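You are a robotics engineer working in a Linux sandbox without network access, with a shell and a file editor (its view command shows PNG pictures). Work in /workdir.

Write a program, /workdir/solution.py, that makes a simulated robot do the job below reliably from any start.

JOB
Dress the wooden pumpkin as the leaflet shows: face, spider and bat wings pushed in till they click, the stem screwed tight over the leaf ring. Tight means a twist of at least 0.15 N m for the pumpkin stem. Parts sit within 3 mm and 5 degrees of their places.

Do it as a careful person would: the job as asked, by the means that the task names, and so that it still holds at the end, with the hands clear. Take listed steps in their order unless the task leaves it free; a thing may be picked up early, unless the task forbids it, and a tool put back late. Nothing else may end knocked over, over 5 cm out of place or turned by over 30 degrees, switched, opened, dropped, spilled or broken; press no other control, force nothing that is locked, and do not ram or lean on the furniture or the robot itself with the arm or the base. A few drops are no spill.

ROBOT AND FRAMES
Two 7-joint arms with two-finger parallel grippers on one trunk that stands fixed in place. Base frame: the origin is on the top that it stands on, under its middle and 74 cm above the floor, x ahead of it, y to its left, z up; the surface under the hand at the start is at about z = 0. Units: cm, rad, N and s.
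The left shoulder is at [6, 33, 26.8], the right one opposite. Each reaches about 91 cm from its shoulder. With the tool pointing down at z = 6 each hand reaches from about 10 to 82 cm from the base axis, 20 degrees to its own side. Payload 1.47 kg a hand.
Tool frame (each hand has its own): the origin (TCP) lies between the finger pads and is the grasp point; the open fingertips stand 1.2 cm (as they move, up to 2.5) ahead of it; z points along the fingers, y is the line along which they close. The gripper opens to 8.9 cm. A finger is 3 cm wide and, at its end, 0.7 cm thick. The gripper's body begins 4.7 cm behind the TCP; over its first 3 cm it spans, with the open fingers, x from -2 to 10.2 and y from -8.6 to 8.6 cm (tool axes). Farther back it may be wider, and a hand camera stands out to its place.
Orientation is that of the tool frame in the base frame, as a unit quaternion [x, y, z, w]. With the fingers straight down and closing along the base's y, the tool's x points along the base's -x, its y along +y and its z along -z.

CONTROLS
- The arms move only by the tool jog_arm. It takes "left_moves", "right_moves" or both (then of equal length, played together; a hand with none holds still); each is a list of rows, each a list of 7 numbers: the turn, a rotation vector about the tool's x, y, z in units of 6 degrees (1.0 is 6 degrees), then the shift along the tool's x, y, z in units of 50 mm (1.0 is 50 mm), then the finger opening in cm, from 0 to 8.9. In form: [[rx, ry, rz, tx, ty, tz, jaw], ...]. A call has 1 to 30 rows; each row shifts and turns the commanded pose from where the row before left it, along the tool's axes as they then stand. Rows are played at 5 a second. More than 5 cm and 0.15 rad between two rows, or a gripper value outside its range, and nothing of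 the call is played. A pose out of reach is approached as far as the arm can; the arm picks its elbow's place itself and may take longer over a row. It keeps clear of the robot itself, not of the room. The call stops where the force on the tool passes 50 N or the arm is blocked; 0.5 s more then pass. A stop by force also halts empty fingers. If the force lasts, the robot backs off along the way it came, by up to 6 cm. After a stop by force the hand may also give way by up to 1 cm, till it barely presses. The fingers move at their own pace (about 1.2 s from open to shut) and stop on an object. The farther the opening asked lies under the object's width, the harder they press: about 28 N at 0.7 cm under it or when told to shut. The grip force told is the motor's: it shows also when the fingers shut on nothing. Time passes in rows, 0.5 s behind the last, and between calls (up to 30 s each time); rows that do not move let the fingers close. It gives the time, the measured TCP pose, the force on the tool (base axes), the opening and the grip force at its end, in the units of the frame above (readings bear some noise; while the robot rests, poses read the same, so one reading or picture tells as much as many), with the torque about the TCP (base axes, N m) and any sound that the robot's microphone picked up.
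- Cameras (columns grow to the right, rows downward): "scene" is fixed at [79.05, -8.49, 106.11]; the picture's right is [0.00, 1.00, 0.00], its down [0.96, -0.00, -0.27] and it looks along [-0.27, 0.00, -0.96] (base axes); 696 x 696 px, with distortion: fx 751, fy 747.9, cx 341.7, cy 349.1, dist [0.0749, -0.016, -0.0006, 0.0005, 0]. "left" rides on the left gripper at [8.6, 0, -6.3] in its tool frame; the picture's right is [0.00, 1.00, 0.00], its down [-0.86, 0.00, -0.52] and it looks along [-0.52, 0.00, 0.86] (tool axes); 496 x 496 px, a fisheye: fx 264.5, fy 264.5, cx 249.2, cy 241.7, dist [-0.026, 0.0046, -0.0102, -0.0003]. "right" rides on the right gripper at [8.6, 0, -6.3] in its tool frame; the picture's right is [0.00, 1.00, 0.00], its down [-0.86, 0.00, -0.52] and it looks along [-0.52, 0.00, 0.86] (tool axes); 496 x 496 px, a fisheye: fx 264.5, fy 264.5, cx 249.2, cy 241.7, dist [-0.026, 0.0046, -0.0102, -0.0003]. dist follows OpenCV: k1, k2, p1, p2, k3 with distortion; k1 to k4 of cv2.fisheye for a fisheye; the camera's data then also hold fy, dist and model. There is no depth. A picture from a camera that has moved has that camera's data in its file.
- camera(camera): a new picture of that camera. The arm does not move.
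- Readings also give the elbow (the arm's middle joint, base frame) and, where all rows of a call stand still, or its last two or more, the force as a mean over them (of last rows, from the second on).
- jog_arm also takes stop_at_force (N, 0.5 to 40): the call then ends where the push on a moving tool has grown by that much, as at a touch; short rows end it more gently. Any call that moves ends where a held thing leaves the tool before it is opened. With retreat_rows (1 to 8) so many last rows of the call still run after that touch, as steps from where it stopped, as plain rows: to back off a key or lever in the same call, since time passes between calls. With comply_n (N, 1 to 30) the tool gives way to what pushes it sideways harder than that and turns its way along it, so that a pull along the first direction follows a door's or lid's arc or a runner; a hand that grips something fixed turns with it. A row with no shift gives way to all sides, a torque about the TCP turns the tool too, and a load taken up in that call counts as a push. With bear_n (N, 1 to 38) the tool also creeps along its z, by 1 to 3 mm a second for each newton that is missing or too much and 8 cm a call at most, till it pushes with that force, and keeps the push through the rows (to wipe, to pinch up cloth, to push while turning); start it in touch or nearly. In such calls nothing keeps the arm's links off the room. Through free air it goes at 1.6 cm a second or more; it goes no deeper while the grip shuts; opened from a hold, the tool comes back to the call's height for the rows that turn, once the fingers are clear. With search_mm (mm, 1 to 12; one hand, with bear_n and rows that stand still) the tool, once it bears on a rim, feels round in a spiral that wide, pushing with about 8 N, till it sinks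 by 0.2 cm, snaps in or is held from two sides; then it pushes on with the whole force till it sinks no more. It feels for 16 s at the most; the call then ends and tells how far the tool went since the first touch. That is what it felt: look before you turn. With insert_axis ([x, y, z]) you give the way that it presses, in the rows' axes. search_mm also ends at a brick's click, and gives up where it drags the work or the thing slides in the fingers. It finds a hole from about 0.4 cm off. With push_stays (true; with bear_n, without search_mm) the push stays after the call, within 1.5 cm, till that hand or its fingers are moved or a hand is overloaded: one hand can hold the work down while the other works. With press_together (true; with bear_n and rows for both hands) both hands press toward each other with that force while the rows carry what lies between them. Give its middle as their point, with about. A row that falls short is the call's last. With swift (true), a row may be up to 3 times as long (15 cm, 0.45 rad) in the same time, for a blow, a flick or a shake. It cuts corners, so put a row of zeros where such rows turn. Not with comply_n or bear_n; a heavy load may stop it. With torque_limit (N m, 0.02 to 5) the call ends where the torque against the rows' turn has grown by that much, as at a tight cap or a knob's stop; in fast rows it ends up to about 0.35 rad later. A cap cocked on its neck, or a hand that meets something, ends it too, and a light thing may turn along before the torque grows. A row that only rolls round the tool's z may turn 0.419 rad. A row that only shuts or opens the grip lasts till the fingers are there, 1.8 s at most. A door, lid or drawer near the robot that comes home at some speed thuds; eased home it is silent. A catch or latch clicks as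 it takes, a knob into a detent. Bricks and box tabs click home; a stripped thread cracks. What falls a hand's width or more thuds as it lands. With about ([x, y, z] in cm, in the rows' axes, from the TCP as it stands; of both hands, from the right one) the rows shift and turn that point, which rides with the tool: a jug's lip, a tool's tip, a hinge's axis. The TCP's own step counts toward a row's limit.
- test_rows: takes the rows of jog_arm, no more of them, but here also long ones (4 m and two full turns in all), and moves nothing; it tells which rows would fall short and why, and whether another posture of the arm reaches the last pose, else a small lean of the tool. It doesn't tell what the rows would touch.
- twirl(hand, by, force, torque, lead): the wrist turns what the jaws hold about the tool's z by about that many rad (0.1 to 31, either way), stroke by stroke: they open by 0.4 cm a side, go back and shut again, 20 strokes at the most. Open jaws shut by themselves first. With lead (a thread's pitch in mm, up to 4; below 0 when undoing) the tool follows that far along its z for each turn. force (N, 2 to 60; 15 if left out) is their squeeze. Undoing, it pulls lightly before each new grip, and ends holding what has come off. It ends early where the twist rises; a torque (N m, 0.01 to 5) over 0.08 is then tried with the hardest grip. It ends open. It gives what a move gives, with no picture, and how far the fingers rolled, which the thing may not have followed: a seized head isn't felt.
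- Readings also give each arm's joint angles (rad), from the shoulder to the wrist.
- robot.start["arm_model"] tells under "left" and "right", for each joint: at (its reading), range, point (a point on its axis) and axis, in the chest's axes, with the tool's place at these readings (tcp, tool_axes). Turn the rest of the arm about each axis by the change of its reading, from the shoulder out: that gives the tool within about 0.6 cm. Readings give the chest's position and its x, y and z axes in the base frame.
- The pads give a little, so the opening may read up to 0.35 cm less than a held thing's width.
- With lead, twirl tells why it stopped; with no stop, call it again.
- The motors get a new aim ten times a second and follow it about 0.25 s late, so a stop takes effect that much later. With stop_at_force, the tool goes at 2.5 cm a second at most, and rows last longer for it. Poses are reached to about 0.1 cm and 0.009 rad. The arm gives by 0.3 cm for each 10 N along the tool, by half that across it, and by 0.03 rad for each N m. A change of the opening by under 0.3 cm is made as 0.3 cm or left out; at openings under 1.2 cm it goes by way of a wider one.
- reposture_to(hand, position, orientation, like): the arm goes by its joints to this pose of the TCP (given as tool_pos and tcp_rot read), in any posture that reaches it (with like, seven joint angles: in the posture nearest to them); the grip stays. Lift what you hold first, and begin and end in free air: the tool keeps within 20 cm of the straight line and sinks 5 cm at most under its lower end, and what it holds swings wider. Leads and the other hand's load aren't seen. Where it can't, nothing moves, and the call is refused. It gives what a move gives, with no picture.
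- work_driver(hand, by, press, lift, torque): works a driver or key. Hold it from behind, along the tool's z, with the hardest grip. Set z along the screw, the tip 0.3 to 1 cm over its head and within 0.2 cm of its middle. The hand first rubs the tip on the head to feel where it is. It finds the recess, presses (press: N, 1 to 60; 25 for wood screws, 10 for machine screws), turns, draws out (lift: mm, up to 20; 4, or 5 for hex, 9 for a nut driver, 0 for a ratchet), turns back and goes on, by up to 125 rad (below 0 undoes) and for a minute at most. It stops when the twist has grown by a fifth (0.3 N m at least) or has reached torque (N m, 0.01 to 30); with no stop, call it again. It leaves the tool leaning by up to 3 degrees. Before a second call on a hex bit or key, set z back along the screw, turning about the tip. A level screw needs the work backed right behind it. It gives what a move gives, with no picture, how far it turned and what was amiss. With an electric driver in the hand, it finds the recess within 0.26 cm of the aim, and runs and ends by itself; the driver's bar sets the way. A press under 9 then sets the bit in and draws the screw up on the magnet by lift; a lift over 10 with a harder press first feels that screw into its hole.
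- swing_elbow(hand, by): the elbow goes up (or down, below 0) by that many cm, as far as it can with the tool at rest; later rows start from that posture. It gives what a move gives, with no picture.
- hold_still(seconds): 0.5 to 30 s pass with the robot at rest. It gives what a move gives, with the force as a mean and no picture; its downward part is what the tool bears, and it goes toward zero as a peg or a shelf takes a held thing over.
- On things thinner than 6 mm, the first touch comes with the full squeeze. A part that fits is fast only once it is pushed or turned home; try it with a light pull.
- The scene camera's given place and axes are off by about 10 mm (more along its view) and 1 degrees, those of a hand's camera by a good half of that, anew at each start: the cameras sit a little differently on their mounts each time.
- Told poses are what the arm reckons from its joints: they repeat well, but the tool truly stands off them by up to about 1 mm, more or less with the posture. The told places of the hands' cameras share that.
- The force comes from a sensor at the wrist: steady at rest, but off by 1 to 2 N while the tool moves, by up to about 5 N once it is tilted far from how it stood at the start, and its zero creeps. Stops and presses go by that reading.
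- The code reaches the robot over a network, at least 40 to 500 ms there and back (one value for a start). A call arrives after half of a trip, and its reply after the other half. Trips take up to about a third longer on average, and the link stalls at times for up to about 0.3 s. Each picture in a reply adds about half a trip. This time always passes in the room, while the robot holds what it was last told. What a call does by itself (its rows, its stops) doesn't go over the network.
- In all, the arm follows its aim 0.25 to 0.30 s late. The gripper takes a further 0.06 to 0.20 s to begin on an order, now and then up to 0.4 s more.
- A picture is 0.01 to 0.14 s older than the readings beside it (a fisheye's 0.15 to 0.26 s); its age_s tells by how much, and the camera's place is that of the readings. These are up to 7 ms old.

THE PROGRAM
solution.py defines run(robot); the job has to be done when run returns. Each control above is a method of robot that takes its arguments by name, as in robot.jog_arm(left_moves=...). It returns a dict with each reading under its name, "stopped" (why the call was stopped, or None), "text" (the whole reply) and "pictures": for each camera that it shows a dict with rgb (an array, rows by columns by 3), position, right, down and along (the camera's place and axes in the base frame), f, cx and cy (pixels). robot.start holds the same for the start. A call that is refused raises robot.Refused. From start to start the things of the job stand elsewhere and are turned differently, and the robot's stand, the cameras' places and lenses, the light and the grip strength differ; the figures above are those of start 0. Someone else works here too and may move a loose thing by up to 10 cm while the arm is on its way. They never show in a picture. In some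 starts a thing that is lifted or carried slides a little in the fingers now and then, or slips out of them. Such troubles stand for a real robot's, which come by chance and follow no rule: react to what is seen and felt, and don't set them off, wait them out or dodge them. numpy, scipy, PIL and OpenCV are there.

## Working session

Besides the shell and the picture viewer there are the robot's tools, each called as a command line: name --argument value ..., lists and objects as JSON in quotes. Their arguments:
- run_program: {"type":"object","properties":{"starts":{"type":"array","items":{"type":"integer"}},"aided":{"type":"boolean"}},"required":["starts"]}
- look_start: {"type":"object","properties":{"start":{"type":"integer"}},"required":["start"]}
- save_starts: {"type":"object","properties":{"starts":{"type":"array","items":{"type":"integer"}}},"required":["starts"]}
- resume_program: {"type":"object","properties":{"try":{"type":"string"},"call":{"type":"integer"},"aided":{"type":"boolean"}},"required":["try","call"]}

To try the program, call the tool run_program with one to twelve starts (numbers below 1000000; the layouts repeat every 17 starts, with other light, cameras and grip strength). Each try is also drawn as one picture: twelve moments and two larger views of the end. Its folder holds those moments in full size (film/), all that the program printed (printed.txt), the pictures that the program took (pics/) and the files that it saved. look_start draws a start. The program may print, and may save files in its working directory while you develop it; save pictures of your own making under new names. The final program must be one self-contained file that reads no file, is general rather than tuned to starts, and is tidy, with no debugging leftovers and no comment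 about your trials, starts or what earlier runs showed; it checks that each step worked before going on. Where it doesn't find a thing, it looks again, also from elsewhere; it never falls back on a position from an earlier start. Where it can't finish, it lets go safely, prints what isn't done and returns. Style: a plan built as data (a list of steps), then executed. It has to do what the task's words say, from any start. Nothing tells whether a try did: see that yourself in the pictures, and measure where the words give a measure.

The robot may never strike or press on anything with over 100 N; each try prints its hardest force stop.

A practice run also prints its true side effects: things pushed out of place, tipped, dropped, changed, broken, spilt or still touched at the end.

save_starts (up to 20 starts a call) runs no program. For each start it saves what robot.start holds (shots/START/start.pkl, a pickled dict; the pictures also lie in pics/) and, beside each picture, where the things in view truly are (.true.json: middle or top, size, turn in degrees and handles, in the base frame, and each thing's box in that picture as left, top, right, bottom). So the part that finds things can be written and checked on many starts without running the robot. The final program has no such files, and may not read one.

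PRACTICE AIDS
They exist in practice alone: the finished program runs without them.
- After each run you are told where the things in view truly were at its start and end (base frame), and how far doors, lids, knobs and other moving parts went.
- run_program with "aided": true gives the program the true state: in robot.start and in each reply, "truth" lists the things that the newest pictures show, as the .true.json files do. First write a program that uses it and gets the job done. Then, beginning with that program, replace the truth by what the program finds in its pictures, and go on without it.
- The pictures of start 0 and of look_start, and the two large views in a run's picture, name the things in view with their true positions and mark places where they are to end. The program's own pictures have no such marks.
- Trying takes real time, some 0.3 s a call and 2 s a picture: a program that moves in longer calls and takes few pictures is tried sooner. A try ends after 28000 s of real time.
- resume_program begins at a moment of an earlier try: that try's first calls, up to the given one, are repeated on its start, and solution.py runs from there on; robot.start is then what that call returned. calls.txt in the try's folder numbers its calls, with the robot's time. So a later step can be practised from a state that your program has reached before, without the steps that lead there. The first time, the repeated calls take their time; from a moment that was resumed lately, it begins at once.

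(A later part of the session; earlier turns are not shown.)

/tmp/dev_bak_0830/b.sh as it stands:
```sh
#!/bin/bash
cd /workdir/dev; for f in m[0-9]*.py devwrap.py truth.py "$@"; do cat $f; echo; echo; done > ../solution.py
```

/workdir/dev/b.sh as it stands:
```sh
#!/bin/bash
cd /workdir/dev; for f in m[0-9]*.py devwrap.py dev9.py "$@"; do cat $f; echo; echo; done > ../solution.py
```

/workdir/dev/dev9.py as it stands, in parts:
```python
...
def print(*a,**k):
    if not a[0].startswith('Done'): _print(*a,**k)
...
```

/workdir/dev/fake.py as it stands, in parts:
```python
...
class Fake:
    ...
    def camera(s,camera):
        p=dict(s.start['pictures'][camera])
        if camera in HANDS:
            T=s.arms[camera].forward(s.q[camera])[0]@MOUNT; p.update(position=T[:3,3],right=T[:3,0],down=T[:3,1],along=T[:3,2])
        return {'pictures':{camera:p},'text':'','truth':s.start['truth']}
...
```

run_program --starts '[63,64,65,66,67,68,69,70,71,72]'

```text
start 63: the program ran to its end; ended at 1600 s after 757 calls; force stops 0; side effects: none; picture: runs/027_start63/film.png
truly, at the start (base frame, cm): wooden pumpkin middle [49.0, 3.0, 7.1], turned 90.0 degrees; pumpkin leaf ring middle [53.0, 23.5, 2.7], turned 90.0 degrees; pumpkin nose middle [62.3, -33.7, 0.9], turned 17.0 degrees; pumpkin mouth middle [43.9, 40.1, 1.2], turned 20.0 degrees; pumpkin eye middle [59.9, -10.5, 1.5], turned 36.0 degrees; pumpkin eye middle [65.4, 38.9, 1.5], turned -135.0 degrees; pumpkin stem middle [44.5, 23.5, 4.0], turned 90.0 degrees; toy spider middle [37.2, -13.8, 1.3], turned 72.0 degrees; bat wing middle [44.6, -26.5, 4.9], turned 90.0 degrees; bat wing middle [43.1, 33.5, 4.9], turned 90.0 degrees; left pumpkin parts board middle [52.0, -22.0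, 1.1], turned 90.0 degrees; pumpkin leaflet middle [21.2, -6.1, 13.3], turned 88.0 degrees; right pumpkin parts board middle [52.0, 28.0, 1.1], turned 90.0 degrees
truly, at the end (base frame, cm): wooden pumpkin middle [48.9, 3.3, 7.1], turned 76.0 degrees; pumpkin leaf ring middle [49.1, 3.3, 12.7], turned 136.0 degrees; pumpkin nose middle [54.3, 2.0, 7.5], turned 76.0 degrees; pumpkin mouth middle [55.7, 1.6, 5.0], turned 76.0 degrees; pumpkin eye middle [52.4, -0.6, 9.4], turned -11.0 degrees; pumpkin eye middle [53.8, 5.1, 9.4], turned 115.0 degrees; pumpkin stem middle [49.0, 3.3, 14.9], turned 122.0 degrees; toy spider middle [46.2, 8.5, 10.7], turned -152.0 degrees; bat wing middle [46.9, -6.6, 9.6], turned -14.0 degrees; bat wing middle [51.9, 13.0, 9.6], turned 166.0 degrees; right pumpkin parts board middle [52.0, 28.0, 1.1], turned 90.0 degrees; left pumpkin parts board middle [52.0, -22.0, 1.1], turned 90.0 degrees; orange t-shirt middle [33.2, 54.6, 3.3], its own corners (two of the hem, then the upper outer ends) [[38.7, 57.8, 0.6], [37.8, 51.2, 0.6], [35.3, 46.2, 0.8], [30.5, 56.9, 0.5]], the middle of its top edge [33.4, 48.4, 3.1], 21% lying open; small laundry bin middle [34.5, 53.9, 3.8], turned 91.0 degrees; pumpkin leaflet middle [21.2, -6.1, 13.3], turned 88.0 degrees
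Setback: the fingers had no room round the nose.
Setback: the nose has moved.
Setback: the nose is not where it was.
Done: push the nose in.
Done: push the mouth in.
Done: push the first eye in.
Done: push the second eye in.
Done: lay the leaf ring over the stud.
Done: set the stem on its thread.
The stem takes a twist of 0.32 N m.
Done: screw the stem tight.
Done: push the spider in.
Done: push the first wing in.
Done: push the second wing in.
The stem takes a twist of 0.34 N m.
Done: make sure that the stem is still tight after serving as a handle.

start 64: the program ran to its end; ended at 1233 s after 731 calls; force stops 0; side effects: none; picture: runs/027_start64/film.png
truly, at the start (base frame, cm): wooden pumpkin middle [49.8, -0.2, 7.1], turned -61.0 degrees; pumpkin leaf ring middle [53.0, 18.5, 2.7], turned 90.0 degrees; pumpkin nose middle [58.0, -31.5, 2.1], turned 90.0 degrees; pumpkin mouth middle [60.5, 18.5, 2.1], turned 90.0 degrees; pumpkin eye middle [46.4, -42.7, 1.5], turned -16.0 degrees; pumpkin eye middle [33.7, 33.1, 1.1], turned -97.0 degrees; pumpkin stem middle [44.5, 18.5, 4.0], turned 90.0 degrees; toy spider middle [54.0, -15.3, 1.3], turned 58.0 degrees; bat wing middle [44.6, -31.5, 4.9], turned 90.0 degrees; bat wing middle [43.1, 28.5, 4.9], turned 90.0 degrees; pumpkin leaflet middle [20.2, -7.4, 13.3], turned 91.0 degrees; left pumpkin parts board middle [52.0, -27.0, 1.1], turned 90.0 degrees
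truly, at the end (base frame, cm): wooden pumpkin middle [50.5, 0.1, 7.1], turned 87.0 degrees; pumpkin leaf ring middle [50.6, 0.1, 12.7], turned -32.0 degrees; pumpkin nose middle [56.0, -0.2, 7.5], turned 87.0 degrees; pumpkin mouth middle [57.5, -0.3, 5.0], turned 87.0 degrees; pumpkin eye middle [54.6, -3.0, 9.4], turned 78.0 degrees; pumpkin eye middle [54.9, 2.8, 9.4], turned 63.0 degrees; pumpkin stem middle [50.5, 0.1, 14.9], turned -121.0 degrees; toy spider middle [46.8, 4.7, 10.7], turned -138.0 degrees; bat wing middle [50.4, -10.0, 9.6], turned -3.0 degrees; bat wing middle [51.5, 10.2, 9.6], turned 177.0 degrees; orange t-shirt middle [33.3, 49.2, 3.3], its own corners (two of the hem, then the upper outer ends) [[38.8, 52.3, 0.6], [37.7, 45.7, 0.6], [35.2, 40.8, 0.8], [30.5, 51.6, 0.5]], the middle of its top edge [33.3, 43.0, 3.1], 21% lying open; small laundry bin middle [34.5, 48.5, 3.8], turned 90.0 degrees; left pumpkin parts board middle [52.0, -27.0, 1.1], turned 90.0 degrees; right pumpkin parts board middle [52.0, 23.0, 1.1], turned 90.0 degrees; pumpkin leaflet middle [20.2, -7.4, 13.3], turned 91.0 degrees
Done: push the nose in.
Done: push the mouth in.
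Done: push the first eye in.
Done: push the second eye in.
Done: lay the leaf ring over the stud.
Done: set the stem on its thread.
The stem takes a twist of 0.43 N m.
Done: screw the stem tight.
Setback: the spider is not where it was.
Done: push the spider in.
Done: push the first wing in.
Done: push the second wing in.
The stem takes a twist of 0.32 N m.
Done: make sure that the stem is still tight after serving as a handle.

start 65: the program ran to its end; ended at 1122 s after 686 calls; force stops 0; side effects: none; picture: runs/027_start65/film.png
truly, at the start (base frame, cm): wooden pumpkin middle [52.7, 8.9, 7.1], turned 118.0 degrees; pumpkin leaf ring middle [50.9, 29.7, 2.7], turned 88.0 degrees; pumpkin nose middle [48.5, -29.2, 0.9], turned 113.0 degrees; pumpkin mouth middle [58.4, 29.4, 2.1], turned 88.0 degrees; pumpkin eye middle [65.7, -26.9, 1.5], turned -83.0 degrees; pumpkin eye middle [70.0, 30.7, 1.5], turned -23.0 degrees; pumpkin stem middle [42.4, 30.0, 4.0], turned 88.0 degrees; toy spider middle [50.8, -11.1, 2.4], turned 91.0 degrees; bat wing middle [44.7, -20.3, 4.9], turned 91.0 degrees; bat wing middle [41.4, 40.0, 4.9], turned 88.0 degrees; pumpkin leaflet middle [23.6, -4.0, 13.3], turned 96.0 degrees; left pumpkin parts board middle [52.0, -15.6, 1.1], turned 91.0 degrees; right pumpkin parts board middle [50.1, 34.2, 1.1], turned 88.0 degrees
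truly, at the end (base frame, cm): wooden pumpkin middle [44.2, 5.1, 7.1], turned -103.0 degrees; pumpkin leaf ring middle [44.1, 5.1, 12.7], turned 16.0 degrees; pumpkin nose middle [38.9, 6.4, 7.5], turned -103.0 degrees; pumpkin mouth middle [37.4, 6.7, 5.0], turned -103.0 degrees; pumpkin eye middle [39.4, 3.2, 9.4], turned 70.0 degrees; pumpkin eye middle [40.7, 8.9, 9.4], turned -76.0 degrees; pumpkin stem middle [44.1, 5.1, 14.9], turned 17.0 degrees; toy spider middle [47.0, -0.1, 10.7], turned 29.0 degrees; bat wing middle [41.4, -4.7, 9.6], turned -13.0 degrees; bat wing middle [46.1, 15.1, 9.6], turned 167.0 degrees; right pumpkin parts board middle [50.1, 34.2, 1.1], turned 88.0 degrees; orange t-shirt middle [33.3, 59.2, 3.3], its own corners (two of the hem, then the upper outer ends) [[38.8, 62.3, 0.6], [37.7, 55.7, 0.6], [35.2, 50.8, 0.8], [30.5, 61.6, 0.5]], the middle of its top edge [33.3, 53.0, 3.1], 21% lying open; small laundry bin middle [34.5, 58.5, 3.8], turned 90.0 degrees; left pumpkin parts board middle [52.0, -15.6, 1.1], turned 91.0 degrees; pumpkin leaflet middle [23.6, -4.0, 13.3], turned 96.0 degrees
Setback: the pumpkin was not between the fingers.
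Done: push the nose in.
Done: push the mouth in.
Done: push the first eye in.
Done: push the second eye in.
Done: lay the leaf ring over the stud.
Done: set the stem on its thread.
The stem takes a twist of 0.39 N m.
Done: screw the stem tight.
Done: push the spider in.
Done: push the first wing in.
Done: push the second wing in.
The stem takes a twist of 0.35 N m.
Done: make sure that the stem is still tight after serving as a handle.

start 66: the program ran to its end; ended at 1412 s after 804 calls; force stops 0; side effects: none; picture: runs/027_start66/film.png
truly, at the start (base frame, cm): wooden pumpkin middle [56.2, 9.2, 7.1], turned 7.0 degrees; pumpkin leaf ring middle [52.5, 27.4, 2.7], turned 90.0 degrees; pumpkin nose middle [60.5, -29.8, 0.9], turned 80.0 degrees; pumpkin mouth middle [71.0, 28.6, 1.5], turned -80.0 degrees; pumpkin eye middle [36.4, -8.0, 1.5], turned -30.0 degrees; pumpkin eye middle [50.9, 47.4, 1.5], turned 72.0 degrees; pumpkin stem middle [44.0, 27.3, 4.0], turned 90.0 degrees; toy spider middle [52.4, -9.9, 2.4], turned 92.0 degrees; bat wing middle [46.3, -19.1, 4.9], turned 92.0 degrees; bat wing middle [42.5, 37.3, 4.9], turned 90.0 degrees; pumpkin leaflet middle [25.5, 4.4, 13.3], turned 88.0 degrees; right pumpkin parts board middle [51.4, 31.9, 1.1], turned 90.0 degrees; left pumpkin parts board middle [53.6, -14.4, 1.1], turned 92.0 degrees
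truly, at the end (base frame, cm): wooden pumpkin middle [55.9, 8.7, 7.1], turned 90.0 degrees; pumpkin leaf ring middle [56.1, 8.8, 12.7], turned -90.0 degrees; pumpkin nose middle [61.4, 8.7, 7.5], turned 90.0 degrees; pumpkin mouth middle [63.0, 8.7, 5.0], turned 90.0 degrees; pumpkin eye middle [60.2, 11.6, 9.4], turned 157.0 degrees; pumpkin eye middle [60.2, 5.8, 9.4], turned -36.0 degrees; pumpkin stem middle [56.0, 8.7, 14.9], turned -141.0 degrees; toy spider middle [52.0, 13.1, 10.7], turned -136.0 degrees; bat wing middle [56.4, -1.4, 9.6], turned 0.0 degrees; bat wing middle [56.5, 18.8, 9.6], turned 180.0 degrees; right pumpkin parts board middle [51.4, 31.9, 1.1], turned 90.0 degrees; orange t-shirt middle [33.3, 59.2, 3.3], its own corners (two of the hem, then the upper outer ends) [[38.8, 62.3, 0.6], [37.7, 55.7, 0.6], [35.2, 50.8, 0.8], [30.5, 61.6, 0.5]], the middle of its top edge [33.3, 53.0, 3.1], 21% lying open; small laundry bin middle [34.5, 58.5, 3.8], turned 90.0 degrees; left pumpkin parts board middle [53.6, -14.4, 1.1], turned 92.0 degrees; pumpkin leaflet middle [25.5, 4.4, 13.3], turned 88.0 degrees
Done: push the nose in.
Done: push the mouth in.
Done: push the first eye in.
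Setback: the eye is not where it was.
Done: push the second eye in.
Done: lay the leaf ring over the stud.
Done: set the stem on its thread.
The stem takes a twist of 0.34 N m.
Done: screw the stem tight.
Done: push the spider in.
Done: push the first wing in.
Setback: the wing has slipped out.
Done: push the second wing in.
The stem takes a twist of 0.32 N m.
Done: make sure that the stem is still tight after serving as a handle.

start 67: the program ran to its end; ended at 1422 s after 834 calls; force stops 0; side effects: none; picture: runs/027_start67/film.png
truly, at the start (base frame, cm): wooden pumpkin middle [54.5, 10.2, 7.1], turned 179.0 degrees; pumpkin leaf ring middle [54.4, 29.1, 2.7], turned 95.0 degrees; pumpkin nose middle [56.5, -29.3, 0.9], turned 112.0 degrees; pumpkin mouth middle [61.9, 29.8, 2.1], turned 95.0 degrees; pumpkin eye middle [55.6, -1.2, 1.5], turned 13.0 degrees; pumpkin eye middle [64.3, 18.8, 1.5], turned -75.0 degrees; pumpkin stem middle [45.9, 28.4, 4.0], turned 95.0 degrees; toy spider middle [37.6, -19.9, 1.3], turned -108.0 degrees; bat wing middle [44.6, -21.5, 4.9], turned 90.0 degrees; bat wing middle [43.7, 38.2, 4.9], turned 95.0 degrees; pumpkin leaflet middle [22.6, 2.3, 13.3], turned 91.0 degrees; left pumpkin parts board middle [52.0, -17.0, 1.1], turned 90.0 degrees; right pumpkin parts board middle [53.0, 33.5, 1.1], turned 95.0 degrees
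truly, at the end (base frame, cm): wooden pumpkin middle [55.1, 10.6, 7.1], turned -91.0 degrees; pumpkin leaf ring middle [55.0, 10.6, 12.7], turned 89.0 degrees; pumpkin nose middle [49.6, 10.7, 7.5], turned -91.0 degrees; pumpkin mouth middle [48.1, 10.7, 5.0], turned -91.0 degrees; pumpkin eye middle [50.9, 13.5, 9.4], turned -143.0 degrees; pumpkin eye middle [50.8, 7.7, 9.4], turned -180.0 degrees; pumpkin stem middle [55.0, 10.6, 14.9], turned 92.0 degrees; toy spider middle [59.0, 6.2, 10.7], turned 41.0 degrees; bat wing middle [54.5, 0.5, 9.6], turned 0.0 degrees; bat wing middle [54.8, 20.7, 9.6], turned 179.0 degrees; right pumpkin parts board middle [53.0, 33.5, 1.1], turned 95.0 degrees; left pumpkin parts board middle [52.0, -17.0, 1.1], turned 90.0 degrees; orange t-shirt middle [33.3, 59.2, 3.3], its own corners (two of the hem, then the upper outer ends) [[38.8, 62.3, 0.6], [37.7, 55.7, 0.6], [35.2, 50.8, 0.8], [30.5, 61.6, 0.5]], the middle of its top edge [33.3, 53.0, 3.1], 21% lying open; small laundry bin middle [34.5, 58.5, 3.8], turned 90.0 degrees
Done: push the nose in.
Done: push the mouth in.
Setback: the eye does not go in.
Done: push the first eye in.
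Done: push the second eye in.
Setback: the ring is not where it was.
Done: lay the leaf ring over the stud.
Done: set the stem on its thread.
The stem takes a twist of 0.36 N m.
Done: screw the stem tight.
Done: push the spider in.
Done: push the first wing in.
Done: push the second wing in.
The stem takes a twist of 0.31 N m.
Done: make sure that the stem is still tight after serving as a handle.

start 68: the program ran to its end; ended at 1310 s after 751 calls; force stops 0; side effects: none; picture: runs/027_start68/film.png
truly, at the start (base frame, cm): wooden pumpkin middle [52.5, -3.6, 7.1], turned 76.0 degrees; pumpkin leaf ring middle [53.0, 18.5, 2.7], turned 90.0 degrees; pumpkin nose middle [57.7, -32.1, 2.1], turned 92.0 degrees; pumpkin mouth middle [29.8, 20.8, 1.2], turned 87.0 degrees; pumpkin eye middle [36.6, -24.4, 1.1], turned 163.0 degrees; pumpkin eye middle [65.3, 12.0, 1.5], turned 118.0 degrees; pumpkin stem middle [44.5, 18.5, 4.0], turned 90.0 degrees; toy spider middle [54.3, -45.3, 1.3], turned 65.0 degrees; bat wing middle [44.3, -32.6, 4.9], turned 92.0 degrees; bat wing middle [43.1, 28.5, 4.9], turned 90.0 degrees; left pumpkin parts board middle [51.6, -27.8, 1.1], turned 92.0 degrees; pumpkin leaflet middle [23.3, -4.8, 13.3], turned 90.0 degrees; right pumpkin parts board middle [52.0, 23.0, 1.1], turned 90.0 degrees
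truly, at the end (base frame, cm): wooden pumpkin middle [52.5, -3.6, 7.1], turned -93.0 degrees; pumpkin leaf ring middle [52.5, -3.6, 12.7], turned 147.0 degrees; pumpkin nose middle [47.0, -3.3, 7.5], turned -93.0 degrees; pumpkin mouth middle [45.5, -3.3, 5.0], turned -93.0 degrees; pumpkin eye middle [48.1, -6.3, 9.4], turned -65.0 degrees; pumpkin eye middle [48.4, -0.5, 9.4], turned -114.0 degrees; pumpkin stem middle [52.4, -3.6, 14.9], turned -161.0 degrees; toy spider middle [56.1, -8.2, 10.7], turned 41.0 degrees; bat wing middle [51.5, -13.7, 9.6], turned -3.0 degrees; bat wing middle [52.5, 6.5, 9.6], turned 177.0 degrees; orange t-shirt middle [33.3, 49.2, 3.3], its own corners (two of the hem, then the upper outer ends) [[38.8, 52.3, 0.6], [37.7, 45.7, 0.6], [35.2, 40.8, 0.8], [30.5, 51.6, 0.5]], the middle of its top edge [33.3, 43.0, 3.1], 21% lying open; left pumpkin parts board middle [51.6, -27.8, 1.1], turned 92.0 degrees; small laundry bin middle [34.5, 48.5, 3.8], turned 90.0 degrees; right pumpkin parts board middle [52.0, 23.0, 1.1], turned 90.0 degrees; pumpkin leaflet middle [23.3, -4.8, 13.3], turned 90.0 degrees
Done: push the nose in.
Done: push the mouth in.
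Done: push the first eye in.
Done: push the second eye in.
Done: lay the leaf ring over the stud.
Setback: the stem has moved.
Done: set the stem on its thread.
The stem takes a twist of 0.46 N m.
Done: screw the stem tight.
Done: push the spider in.
Done: push the first wing in.
Done: push the second wing in.
The stem takes a twist of 0.37 N m.
Done: make sure that the stem is still tight after serving as a handle.

start 69: the program ran to its end; ended at 1262 s after 783 calls; force stops 0; side effects: none; picture: runs/027_start69/film.png
truly, at the start (base frame, cm): wooden pumpkin middle [48.6, -0.7, 7.1], turned 98.0 degrees; pumpkin leaf ring middle [53.0, 23.5, 2.7], turned 90.0 degrees; pumpkin nose middle [67.2, -23.6, 0.9], turned -122.0 degrees; pumpkin mouth middle [65.8, 38.9, 1.2], turned -176.0 degrees; pumpkin eye middle [60.6, -33.5, 1.1], turned 22.0 degrees; pumpkin eye middle [47.2, 16.3, 1.1], turned -134.0 degrees; pumpkin stem middle [44.5, 23.5, 4.0], turned 90.0 degrees; toy spider middle [42.7, -34.0, 1.3], turned 52.0 degrees; bat wing middle [44.6, -26.5, 4.9], turned 90.0 degrees; bat wing middle [43.1, 33.5, 4.9], turned 90.0 degrees; pumpkin leaflet middle [24.4, -3.5, 13.3], turned 90.0 degrees; left pumpkin parts board middle [52.0, -22.0, 1.1], turned 90.0 degrees; right pumpkin parts board middle [52.0, 28.0, 1.1], turned 90.0 degrees
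truly, at the end (base frame, cm): wooden pumpkin middle [48.7, -0.4, 7.1], turned 71.0 degrees; pumpkin leaf ring middle [48.7, -0.4, 12.7], turned 71.0 degrees; pumpkin nose middle [53.9, -2.1, 7.5], turned 71.0 degrees; pumpkin mouth middle [55.4, -2.6, 5.0], turned 71.0 degrees; pumpkin eye middle [53.7, 1.0, 9.4], turned 87.0 degrees; pumpkin eye middle [51.8, -4.5, 9.4], turned -177.0 degrees; pumpkin stem middle [48.8, -0.4, 14.9], turned -78.0 degrees; toy spider middle [46.4, 5.0, 10.7], turned -155.0 degrees; bat wing middle [45.9, -10.1, 9.6], turned -19.0 degrees; bat wing middle [52.4, 9.1, 9.6], turned 161.0 degrees; right pumpkin parts board middle [52.0, 28.0, 1.1], turned 90.0 degrees; left pumpkin parts board middle [52.0, -22.0, 1.1], turned 90.0 degrees; orange t-shirt middle [33.3, 54.2, 3.3], its own corners (two of the hem, then the upper outer ends) [[38.8, 57.3, 0.6], [37.7, 50.7, 0.6], [35.2, 45.8, 0.8], [30.5, 56.6, 0.5]], the middle of its top edge [33.3, 48.0, 3.1], 21% lying open; small laundry bin middle [34.5, 53.5, 3.8], turned 90.0 degrees; pumpkin leaflet middle [28.3, -0.7, 13.3], turned 90.0 degrees
Done: push the nose in.
Done: push the mouth in.
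Done: push the first eye in.
Setback: the left arm was stopped on its way.
Setback: the left arm finds no free way.
Setback: the left arm finds no free way.
Done: push the second eye in.
Done: lay the leaf ring over the stud.
Done: set the stem on its thread.
The stem takes a twist of 0.40 N m.
Done: screw the stem tight.
Done: push the spider in.
Done: push the first wing in.
Done: push the second wing in.
The stem takes a twist of 0.31 N m.
Done: make sure that the stem is still tight after serving as a handle.

start 70: the program ran to its end; ended at 1234 s after 635 calls; force stops 0; side effects: none; picture: runs/027_start70/film.png
truly, at the start (base frame, cm): wooden pumpkin middle [57.4, 7.3, 7.1], turned 110.0 degrees; pumpkin leaf ring middle [53.0, 28.5, 2.7], turned 90.0 degrees; pumpkin nose middle [58.0, -21.5, 2.1], turned 90.0 degrees; pumpkin mouth middle [60.5, 28.5, 2.1], turned 90.0 degrees; pumpkin eye middle [60.0, -12.5, 2.1], turned 90.0 degrees; pumpkin eye middle [32.0, 30.4, 1.5], turned 26.0 degrees; pumpkin stem middle [44.5, 28.5, 4.0], turned 90.0 degrees; toy spider middle [67.7, -10.4, 1.3], turned 103.0 degrees; bat wing middle [44.6, -21.5, 4.9], turned 90.0 degrees; bat wing middle [43.1, 38.5, 4.9], turned 90.0 degrees; pumpkin leaflet middle [23.3, 0.7, 13.3], turned 83.0 degrees; left pumpkin parts board middle [52.0, -17.0, 1.1], turned 90.0 degrees; right pumpkin parts board middle [52.0, 33.0, 1.1], turned 90.0 degrees
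truly, at the end (base frame, cm): wooden pumpkin middle [57.4, 7.4, 7.1], turned -92.0 degrees; pumpkin leaf ring middle [57.3, 7.5, 12.7], turned -32.0 degrees; pumpkin nose middle [52.0, 7.6, 7.5], turned -92.0 degrees; pumpkin mouth middle [50.4, 7.7, 5.0], turned -92.0 degrees; pumpkin eye middle [53.1, 4.7, 9.4], turned -50.0 degrees; pumpkin eye middle [53.3, 10.5, 9.4], turned 115.0 degrees; pumpkin stem middle [57.4, 7.4, 14.9], turned -37.0 degrees; toy spider middle [61.2, 2.9, 10.7], turned 43.0 degrees; bat wing middle [57.4, 17.6, 9.6], turned 178.0 degrees; bat wing middle [56.6, -2.7, 9.6], turned -2.0 degrees; right pumpkin parts board middle [52.0, 33.0, 1.1], turned 90.0 degrees; left pumpkin parts board middle [52.0, -17.0, 1.1], turned 90.0 degrees; orange t-shirt middle [33.3, 59.2, 3.3], its own corners (two of the hem, then the upper outer ends) [[38.8, 62.3, 0.6], [37.7, 55.7, 0.6], [35.2, 50.8, 0.8], [30.5, 61.6, 0.5]], the middle of its top edge [33.3, 53.0, 3.1], 21% lying open; small laundry bin middle [34.5, 58.5, 3.8], turned 90.0 degrees
Done: push the nose in.
Done: push the mouth in.
Done: push the first eye in.
Done: push the second eye in.
Done: lay the leaf ring over the stud.
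Done: set the stem on its thread.
The stem takes a twist of 0.39 N m.
Done: screw the stem tight.
Done: push the spider in.
Done: push the first wing in.
Done: push the second wing in.
The stem takes a twist of 0.32 N m.
Done: make sure that the stem is still tight after serving as a handle.

start 71: the program ran to its end; ended at 1503 s after 797 calls; force stops 0; side effects: none; picture: runs/027_start71/film.png
truly, at the start (base frame, cm): wooden pumpkin middle [53.9, 1.4, 7.1], turned -172.0 degrees; pumpkin leaf ring middle [53.0, 18.5, 2.7], turned 90.0 degrees; pumpkin nose middle [66.5, -32.0, 0.9], turned -13.0 degrees; pumpkin mouth middle [60.5, 18.5, 2.1], turned 90.0 degrees; pumpkin eye middle [57.2, -15.6, 1.5], turned 116.0 degrees; pumpkin eye middle [49.1, 39.3, 1.5], turned 135.0 degrees; pumpkin stem middle [44.5, 18.5, 4.0], turned 90.0 degrees; toy spider middle [59.0, -27.1, 2.4], turned 102.0 degrees; bat wing middle [43.9, -36.3, 4.9], turned 91.0 degrees; bat wing middle [43.1, 28.5, 4.9], turned 90.0 degrees; pumpkin leaflet middle [22.6, 3.9, 13.3], turned 85.0 degrees; right pumpkin parts board middle [52.0, 23.0, 1.1], turned 90.0 degrees; left pumpkin parts board middle [51.2, -31.7, 1.1], turned 91.0 degrees
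truly, at the end (base frame, cm): wooden pumpkin middle [53.5, 1.6, 7.1], turned 87.0 degrees; pumpkin leaf ring middle [53.5, 1.5, 12.7], turned 30.0 degrees; pumpkin nose middle [59.0, 1.3, 7.5], turned 87.0 degrees; pumpkin mouth middle [60.5, 1.2, 5.0], turned 87.0 degrees; pumpkin eye middle [57.9, 4.2, 9.4], turned -1.0 degrees; pumpkin eye middle [57.6, -1.6, 9.4], turned -30.0 degrees; pumpkin stem middle [53.6, 1.6, 14.9], turned -122.0 degrees; toy spider middle [49.9, 6.2, 10.7], turned -140.0 degrees; bat wing middle [53.4, -8.5, 9.6], turned -4.0 degrees; bat wing middle [54.6, 11.7, 9.6], turned 177.0 degrees; left pumpkin parts board middle [51.2, -31.7, 1.1], turned 91.0 degrees; orange t-shirt middle [33.3, 49.2, 3.3], its own corners (two of the hem, then the upper outer ends) [[38.8, 52.3, 0.6], [37.7, 45.7, 0.6], [35.2, 40.8, 0.8], [30.5, 51.6, 0.5]], the middle of its top edge [33.3, 43.0, 3.1], 21% lying open; small laundry bin middle [34.5, 48.5, 3.8], turned 90.0 degrees; right pumpkin parts board middle [52.0, 23.0, 1.1], turned 90.0 degrees; pumpkin leaflet middle [22.6, 3.9, 13.3], turned 85.0 degrees
Done: push the nose in.
Done: push the mouth in.
Done: push the first eye in.
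Done: push the second eye in.
Setback: the ring does not sit in the fingers as it should.
Done: lay the leaf ring over the stud.
Done: set the stem on its thread.
The stem takes a twist of 0.42 N m.
Done: screw the stem tight.
Setback: the spider has slid in the fingers.
Setback: the spider has slid in the fingers.
Done: push the spider in.
Done: push the first wing in.
Done: push the second wing in.
The stem takes a twist of 0.39 N m.
Done: make sure that the stem is still tight after serving as a handle.

start 72: the program ran to its end; ended at 1171 s after 662 calls; force stops 0; side effects: none; picture: runs/027_start72/film.png
truly, at the start (base frame, cm): wooden pumpkin middle [46.8, 10.3, 7.1], turned -93.0 degrees; pumpkin leaf ring middle [53.7, 29.7, 2.7], turned 93.0 degrees; pumpkin nose middle [66.5, -28.6, 0.9], turned -17.0 degrees; pumpkin mouth middle [61.2, 30.1, 2.1], turned 93.0 degrees; pumpkin eye middle [64.0, -6.1, 1.5], turned -115.0 degrees; pumpkin eye middle [33.8, 28.0, 1.5], turned -172.0 degrees; pumpkin stem middle [45.3, 29.2, 4.0], turned 93.0 degrees; toy spider middle [53.2, -4.4, 1.3], turned -50.0 degrees; bat wing middle [44.2, -24.4, 4.9], turned 91.0 degrees; bat wing middle [43.3, 39.1, 4.9], turned 93.0 degrees; pumpkin leaflet middle [23.3, 1.7, 13.3], turned 83.0 degrees; left pumpkin parts board middle [51.5, -19.8, 1.1], turned 91.0 degrees; right pumpkin parts board middle [52.5, 34.1, 1.1], turned 93.0 degrees
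truly, at the end (base frame, cm): wooden pumpkin middle [46.6, 10.9, 7.1], turned -91.0 degrees; pumpkin leaf ring middle [46.5, 10.9, 12.7], turned 149.0 degrees; pumpkin nose middle [41.1, 11.0, 7.5], turned -91.0 degrees; pumpkin mouth middle [39.6, 11.0, 5.0], turned -91.0 degrees; pumpkin eye middle [42.4, 13.9, 9.4], turned 67.0 degrees; pumpkin eye middle [42.3, 8.1, 9.4], turned 100.0 degrees; pumpkin stem middle [46.5, 10.9, 14.9], turned 68.0 degrees; toy spider middle [50.5, 6.5, 10.7], turned 41.0 degrees; bat wing middle [46.0, 0.8, 9.6], turned 0.0 degrees; bat wing middle [46.2, 21.1, 9.6], turned 179.0 degrees; right pumpkin parts board middle [52.5, 34.1, 1.1], turned 93.0 degrees; left pumpkin parts board middle [51.5, -19.8, 1.1], turned 91.0 degrees; orange t-shirt middle [33.3, 59.2, 3.3], its own corners (two of the hem, then the upper outer ends) [[38.8, 62.3, 0.6], [37.7, 55.7, 0.6], [35.2, 50.8, 0.8], [30.5, 61.6, 0.5]], the middle of its top edge [33.3, 53.0, 3.1], 21% lying open; small laundry bin middle [34.5, 58.5, 3.8], turned 90.0 degrees
Done: push the nose in.
Done: push the mouth in.
Done: push the first eye in.
Done: push the second eye in.
Done: lay the leaf ring over the stud.
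Done: set the stem on its thread.
The stem takes a twist of 0.37 N m.
Done: screw the stem tight.
Done: push the spider in.
Done: push the first wing in.
Done: push the second wing in.
The stem takes a twist of 0.35 N m.
Done: make sure that the stem is still tight after serving as a handle.
```

```bash
cd /workdir; cp solution.py dev/final_bak5.py; ls runs/027_start69 runs/027_start69/film; cat runs/027_start69/printed.txt; awk '{d=$2-p; p=$2; printf "%s:%s(%.0f) ", $1, substr($4,1,3), $2}' runs/027_start69/calls.txt | cut -d' ' -f215-345; ls runs/027_start69/pics | grep png | sed -n 55,100p | tr '\n' ' '
```

```text
runs/027_start69:
calls.txt
film
film.png
pics
printed.txt
solution.py

runs/027_start69/film:
00_0s.png
01_70s.png
02_105s.png
03_148s.png
04_205s.png
05_285s.png
06_394s.png
07_568s.png
08_785s.png
09_948s.png
10_1109s.png
11_1262s.png
Done: push the nose in.
Done: push the mouth in.
Done: push the first eye in.
Setback: the left arm was stopped on its way.
Setback: the left arm finds no free way.
Setback: the left arm finds no free way.
Done: push the second eye in.
Done: lay the leaf ring over the stud.
Done: set the stem on its thread.
The stem takes a twist of 0.40 N m.
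Done: screw the stem tight.
Done: push the spider in.
Done: push the first wing in.
Done: push the second wing in.
The stem takes a twist of 0.31 N m.
Done: make sure that the stem is still tight after serving as a handle.
215:jog(328) 216:jog(329) 217:jog(330) 218:jog(331) 219:jog(333) 220:jog(334) 221:jog(336) 222:jog(338) 223:rep(340) 224:jog(341) 225:rep(342) 226:cam(343) 227:rep(346) 228:cam(346) 229:jog(349) 230:rep(350) 231:rep(352) 232:cam(352) 233:jog(354) 234:cam(354) 235:jog(356) 236:jog(357) 237:jog(360) 238:cam(360) 239:rep(362) 240:rep(363) 241:rep(364) 242:rep(364) 243:rep(365) 244:jog(367) 245:rep(370) 246:cam(371) 247:cam(371) 248:jog(374) 249:jog(376) 250:jog(377) 251:jog(382) 252:jog(383) 253:jog(390) 254:cam(390) 255:cam(390) 256:jog(392) 257:cam(392) 258:cam(393) 259:jog(394) 260:cam(395) 261:cam(395) 262:jog(396) 263:jog(400) 264:jog(401) 265:jog(402) 266:jog(404) 267:jog(405) 268:jog(406) 269:jog(407) 270:jog(408) 271:jog(409) 272:jog(411) 273:jog(412) 274:jog(413) 275:jog(414) 276:jog(416) 277:jog(417) 278:jog(418) 279:jog(419) 280:jog(421) 281:jog(423) 282:rep(425) 283:jog(426) 284:rep(429) 285:rep(433) 286:hol(435) 287:jog(437) 288:jog(438) 289:rep(440) 290:rep(443) 291:rep(449) 292:rep(452) 293:rep(455) 294:rep(456) 295:hol(458) 296:jog(459) 297:jog(460) 298:rep(462) 299:rep(463) 300:rep(465) 301:rep(466) 302:hol(468) 303:jog(469) 304:jog(470) 305:rep(472) 306:jog(474) 307:rep(476) 308:cam(476) 309:rep(481) 310:cam(481) 311:rep(484) 312:cam(484) 313:rep(488) 314:cam(488) 315:rep(490) 316:jog(492) 317:rep(495) 318:cam(495) 319:rep(499) 320:cam(499) 321:rep(502) 322:cam(502) 323:rep(506) 324:cam(506) 325:rep(508) 326:jog(539) 327:rep(541) 328:cam(542) 329:rep(544) 330:cam(545) 331:jog(546) 332:rep(548) 333:cam(549) 334:jog(550) 335:cam(551) 336:jog(552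) 337:jog(554) 338:jog(556) 339:cam(556) 340:jog(560) 341:rep(561) 342:rep(563) 343:rep(564) 344:rep(565) 345:rep(566)
224_left.png 225_right.png 227_left.png 228_right.png 230_left.png 231_right.png 259_right.png 261_right.png 265_right.png 268_right.png 272_right.png 280_left.png 281_right.png 289_right.png 290_left.png 292_right.png 293_left.png 296_right.png 297_left.png 357_left.png 359_left.png 361_left.png 364_left.png 368_right.png 370_right.png 372_right.png 374_right.png 379_left.png 381_left.png 384_left.png 386_left.png 390_left.png 402_left.png 403_right.png 405_left.png 406_right.png 411_right.png 412_left.png 414_right.png 427_right.png 429_right.png 432_right.png 434_right.png 438_right.png 448_right.png 449_left.png 
```

View /workdir/runs/027_start69/film.png

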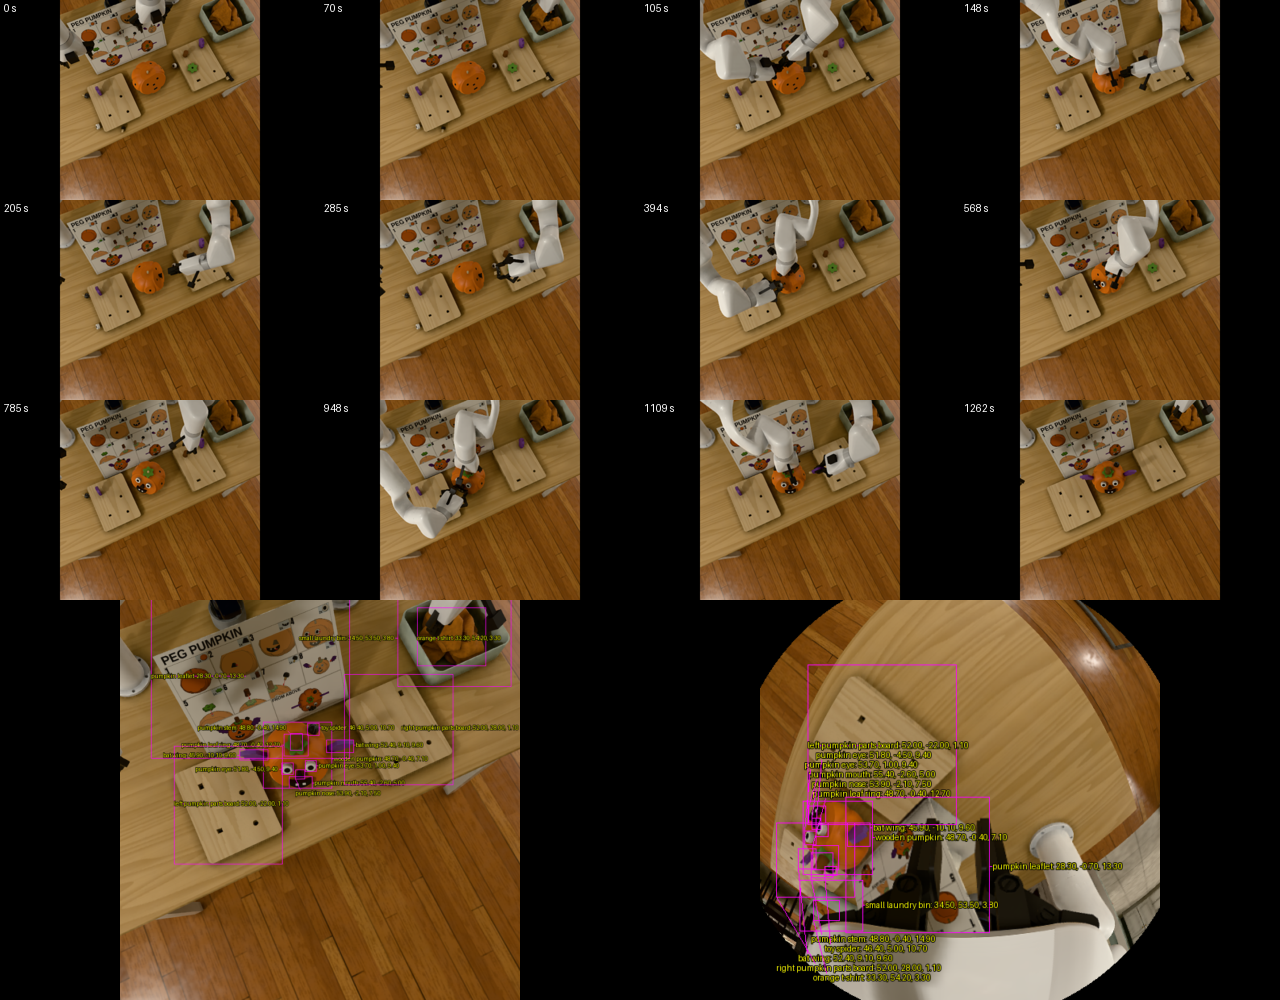

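```bash
cd /workdir; cat > solution.py <<'E'
def run(robot):
    print(robot.start['text'])
    r=robot.camera(camera='scene')
    print([(t['name'],t['centre'],t['yaw'],t['tilt']) for t in r['truth'] if 'leaflet' in t['name'] or 'wooden' in t['name']])
E
```

```text
(no output)
```

resume_program --try "027_start69" --call 285 --aided true

```text
start 69: the program ran to its end; ended at 433 s after 1 calls; force stops 0; side effects: none; picture: runs/028_start69/film.png
truly, at the start (base frame, cm): wooden pumpkin middle [48.6, -0.7, 7.1], turned 98.0 degrees; pumpkin leaf ring middle [53.0, 23.5, 2.7], turned 90.0 degrees; pumpkin nose middle [67.2, -23.6, 0.9], turned -122.0 degrees; pumpkin mouth middle [65.8, 38.9, 1.2], turned -176.0 degrees; pumpkin eye middle [60.6, -33.5, 1.1], turned 22.0 degrees; pumpkin eye middle [47.2, 16.3, 1.1], turned -134.0 degrees; pumpkin stem middle [44.5, 23.5, 4.0], turned 90.0 degrees; toy spider middle [42.7, -34.0, 1.3], turned 52.0 degrees; bat wing middle [44.6, -26.5, 4.9], turned 90.0 degrees; bat wing middle [43.1, 33.5, 4.9], turned 90.0 degrees; pumpkin leaflet middle [24.4, -3.5, 13.3], turned 90.0 degrees; left pumpkin parts board middle [52.0, -22.0, 1.1], turned 90.0 degrees; right pumpkin parts board middle [52.0, 28.0, 1.1], turned 90.0 degrees
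truly, at the end (base frame, cm): wooden pumpkin middle [48.6, -0.3, 7.1], turned 11.0 degrees; pumpkin leaf ring middle [53.0, 23.5, 2.7], turned 90.0 degrees; pumpkin nose middle [49.6, -5.7, 7.5], turned 11.0 degrees; pumpkin mouth middle [49.9, -7.2, 5.0], turned 11.0 degrees; pumpkin eye middle [52.2, -3.9, 9.4], turned 26.0 degrees; pumpkin eye middle [47.2, 16.3, 1.1], turned -134.0 degrees; pumpkin stem middle [44.5, 23.5, 4.0], turned 90.0 degrees; toy spider middle [42.7, -34.0, 1.3], turned 52.0 degrees; bat wing middle [44.6, -26.5, 4.9], turned 90.0 degrees; bat wing middle [43.1, 33.5, 4.9], turned 90.0 degrees; left pumpkin parts board middle [52.0, -22.0, 1.1], turned 90.0 degrees; orange t-shirt middle [33.3, 54.2, 3.3], its own corners (two of the hem, then the upper outer ends) [[38.8, 57.3, 0.6], [37.7, 50.7, 0.6], [35.2, 45.8, 0.8], [30.5, 56.6, 0.5]], the middle of its top edge [33.3, 48.0, 3.1], 21% lying open; small laundry bin middle [34.5, 53.5, 3.8], turned 90.0 degrees; pumpkin leaflet middle [27.0, -1.6, 13.3], turned 90.0 degrees
clock: 432.4
left_tool_pos: [9.81, 45.63, 31.2]
left_tcp_rot: [0.923, 0.328, 0.2, -0.038]
left_contact_force: [-0.4, 0.3, -0.6]
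left_moment: [-0.02, -0.07, -0.03]
left_grip_width: 4.0
left_grasp_force: 0.1
left_joint angles: [-1.881, -1.48, -0.096, 2.721, 0.314, 1.801, -1.124]
left_elbow: [14.29, 5.5, 34.61]
right_tool_pos: [43.35, -36.44, 30.85]
right_tcp_rot: [0.512, 0.859, -0.003, -0.005]
right_contact_force: [-0.2, 0.5, -0.2]
right_moment: [-0.08, -0.04, -0.01]
right_grip_width: 3.47
right_grasp_force: 0.0
right_joint angles: [0.438, -0.386, -0.44, 2.149, -0.164, 1.361, -2.004]
right_elbow: [1.01, -37.81, 55.69]
the left upper arm leant on something, up to 50 N
chest position: [-0.0, 0.0, 26.79]
chest axes: [[1.0, 0.0, 0.0], [0.0, 1.0, 0.0], [0.0, 0.0, 1.0]]
hardest press of base, trunk or arm so far: 47 N
stops so far: 1
stopped (left hand): the arm was blocked (upper arm on something outside); the commanded pose is now the measured one
[('wooden pumpkin', [48.6, -0.3, 7.1], 11.0, 0), ('pumpkin leaflet', [27.0, -1.6, 13.3], 90.0, 0)]
```

resume_program --try "027_start69" --call 284 --aided true

```text
start 69: the program ran to its end; ended at 429 s after 1 calls; force stops 0; side effects: none; picture: runs/029_start69/film.png
truly, at the start (base frame, cm): wooden pumpkin middle [48.6, -0.7, 7.1], turned 98.0 degrees; pumpkin leaf ring middle [53.0, 23.5, 2.7], turned 90.0 degrees; pumpkin nose middle [67.2, -23.6, 0.9], turned -122.0 degrees; pumpkin mouth middle [65.8, 38.9, 1.2], turned -176.0 degrees; pumpkin eye middle [60.6, -33.5, 1.1], turned 22.0 degrees; pumpkin eye middle [47.2, 16.3, 1.1], turned -134.0 degrees; pumpkin stem middle [44.5, 23.5, 4.0], turned 90.0 degrees; toy spider middle [42.7, -34.0, 1.3], turned 52.0 degrees; bat wing middle [44.6, -26.5, 4.9], turned 90.0 degrees; bat wing middle [43.1, 33.5, 4.9], turned 90.0 degrees; pumpkin leaflet middle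 [24.4, -3.5, 13.3], turned 90.0 degrees; left pumpkin parts board middle [52.0, -22.0, 1.1], turned 90.0 degrees; right pumpkin parts board middle [52.0, 28.0, 1.1], turned 90.0 degrees
truly, at the end (base frame, cm): wooden pumpkin middle [48.6, -0.3, 7.1], turned 11.0 degrees; pumpkin leaf ring middle [53.0, 23.5, 2.7], turned 90.0 degrees; pumpkin nose middle [49.6, -5.7, 7.5], turned 11.0 degrees; pumpkin mouth middle [49.9, -7.2, 5.0], turned 11.0 degrees; pumpkin eye middle [52.2, -3.9, 9.4], turned 26.0 degrees; pumpkin eye middle [47.2, 16.3, 1.1], turned -134.0 degrees; pumpkin stem middle [44.5, 23.5, 4.0], turned 90.0 degrees; toy spider middle [42.7, -34.0, 1.3], turned 52.0 degrees; bat wing middle [44.6, -26.5, 4.9], turned 90.0 degrees; bat wing middle [43.1, 33.5, 4.9], turned 90.0 degrees; orange t-shirt middle [33.3, 54.2, 3.3], its own corners (two of the hem, then the upper outer ends) [[38.8, 57.3, 0.6], [37.7, 50.7, 0.6], [35.2, 45.8, 0.8], [30.5, 56.6, 0.5]], the middle of its top edge [33.3, 48.0, 3.1], 21% lying open; left pumpkin parts board middle [52.0, -22.0, 1.1], turned 90.0 degrees; small laundry bin middle [34.5, 53.5, 3.8], turned 90.0 degrees; pumpkin leaflet middle [24.4, -3.5, 13.3], turned 90.0 degrees
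clock: 428.7
left_tool_pos: [17.37, 50.08, 32.0]
left_tcp_rot: [0.925, -0.305, -0.197, -0.114]
left_contact_force: [-0.3, 0.6, -0.7]
left_moment: [-0.03, -0.01, 0.01]
left_grip_width: 4.0
left_grasp_force: 0.1
left_joint angles: [-0.077, -0.993, -0.188, 2.527, -0.56, 1.826, -0.88]
left_elbow: [-15.71, 32.3, 47.11]
right_tool_pos: [43.35, -36.42, 30.85]
right_tcp_rot: [0.512, 0.859, -0.003, -0.005]
right_contact_force: [-0.1, 0.3, -0.2]
right_moment: [-0.05, -0.03, -0.01]
right_grip_width: 3.47
right_grasp_force: 0.0
right_joint angles: [0.438, -0.386, -0.44, 2.149, -0.164, 1.361, -2.004]
right_elbow: [1.01, -37.81, 55.69]
chest position: [-0.01, 0.0, 26.79]
chest axes: [[1.0, 0.0002, 0.0], [-0.0002, 1.0, 0.0], [0.0, 0.0, 1.0]]
[('wooden pumpkin', [48.6, -0.3, 7.1], 11.0, 0), ('pumpkin leaflet', [24.4, -3.5, 13.3], 90.0, 0)]
```

```bash
cd /workdir; cp dev/final_bak5.py solution.py
```

```text
(no output)
```

```bash
cd /workdir/dev; echo "del PLAN[4:]" > e22.py; ./b.sh e22.py
```

```text
(no output)
```

run_program --starts '[69]' --aided true

```text
start 69: the program ran to its end; ended at 662 s after 435 calls; force stops 0; side effects: none; picture: runs/030_start69/film.png
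truly, at the start (base frame, cm): wooden pumpkin middle [48.6, -0.7, 7.1], turned 98.0 degrees; pumpkin leaf ring middle [53.0, 23.5, 2.7], turned 90.0 degrees; pumpkin nose middle [67.2, -23.6, 0.9], turned -122.0 degrees; pumpkin mouth middle [65.8, 38.9, 1.2], turned -176.0 degrees; pumpkin eye middle [60.6, -33.5, 1.1], turned 22.0 degrees; pumpkin eye middle [47.2, 16.3, 1.1], turned -134.0 degrees; pumpkin stem middle [44.5, 23.5, 4.0], turned 90.0 degrees; toy spider middle [42.7, -34.0, 1.3], turned 52.0 degrees; bat wing middle [44.6, -26.5, 4.9], turned 90.0 degrees; bat wing middle [43.1, 33.5, 4.9], turned 90.0 degrees; pumpkin leaflet middle [24.4, -3.5, 13.3], turned 90.0 degrees; left pumpkin parts board middle [52.0, -22.0, 1.1], turned 90.0 degrees; right pumpkin parts board middle [52.0, 28.0, 1.1], turned 90.0 degrees
truly, at the end (base frame, cm): wooden pumpkin middle [48.6, -0.3, 7.1], turned 159.0 degrees; pumpkin leaf ring middle [53.0, 23.5, 2.7], turned 90.0 degrees; pumpkin nose middle [50.6, 4.8, 7.5], turned 160.0 degrees; pumpkin mouth middle [51.1, 6.3, 5.0], turned 160.0 degrees; pumpkin eye middle [47.4, 4.7, 9.4], turned 172.0 degrees; pumpkin eye middle [52.8, 2.7, 9.4], turned -87.0 degrees; pumpkin stem middle [44.5, 23.5, 4.0], turned 90.0 degrees; toy spider middle [42.7, -34.0, 1.3], turned 52.0 degrees; bat wing middle [44.6, -26.5, 4.9], turned 90.0 degrees; bat wing middle [43.1, 33.5, 4.9], turned 90.0 degrees; right pumpkin parts board middle [52.0, 28.0, 1.1], turned 90.0 degrees; left pumpkin parts board middle [52.0, -22.0, 1.1], turned 90.0 degrees; orange t-shirt middle [33.3, 54.2, 3.3], its own corners (two of the hem, then the upper outer ends) [[38.8, 57.3, 0.6], [37.7, 50.7, 0.6], [35.2, 45.8, 0.8], [30.5, 56.6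, 0.5]], the middle of its top edge [33.3, 48.0, 3.1], 21% lying open; small laundry bin middle [34.5, 53.5, 3.8], turned 90.0 degrees; pumpkin leaflet middle [24.4, -3.5, 13.3], turned 90.0 degrees
Setback: the left arm finds no free way.
Setback: the left arm finds no free way.
Setback: the left arm finds no free way.
real 1375 s, in calls 1232 s, pictures 109
```

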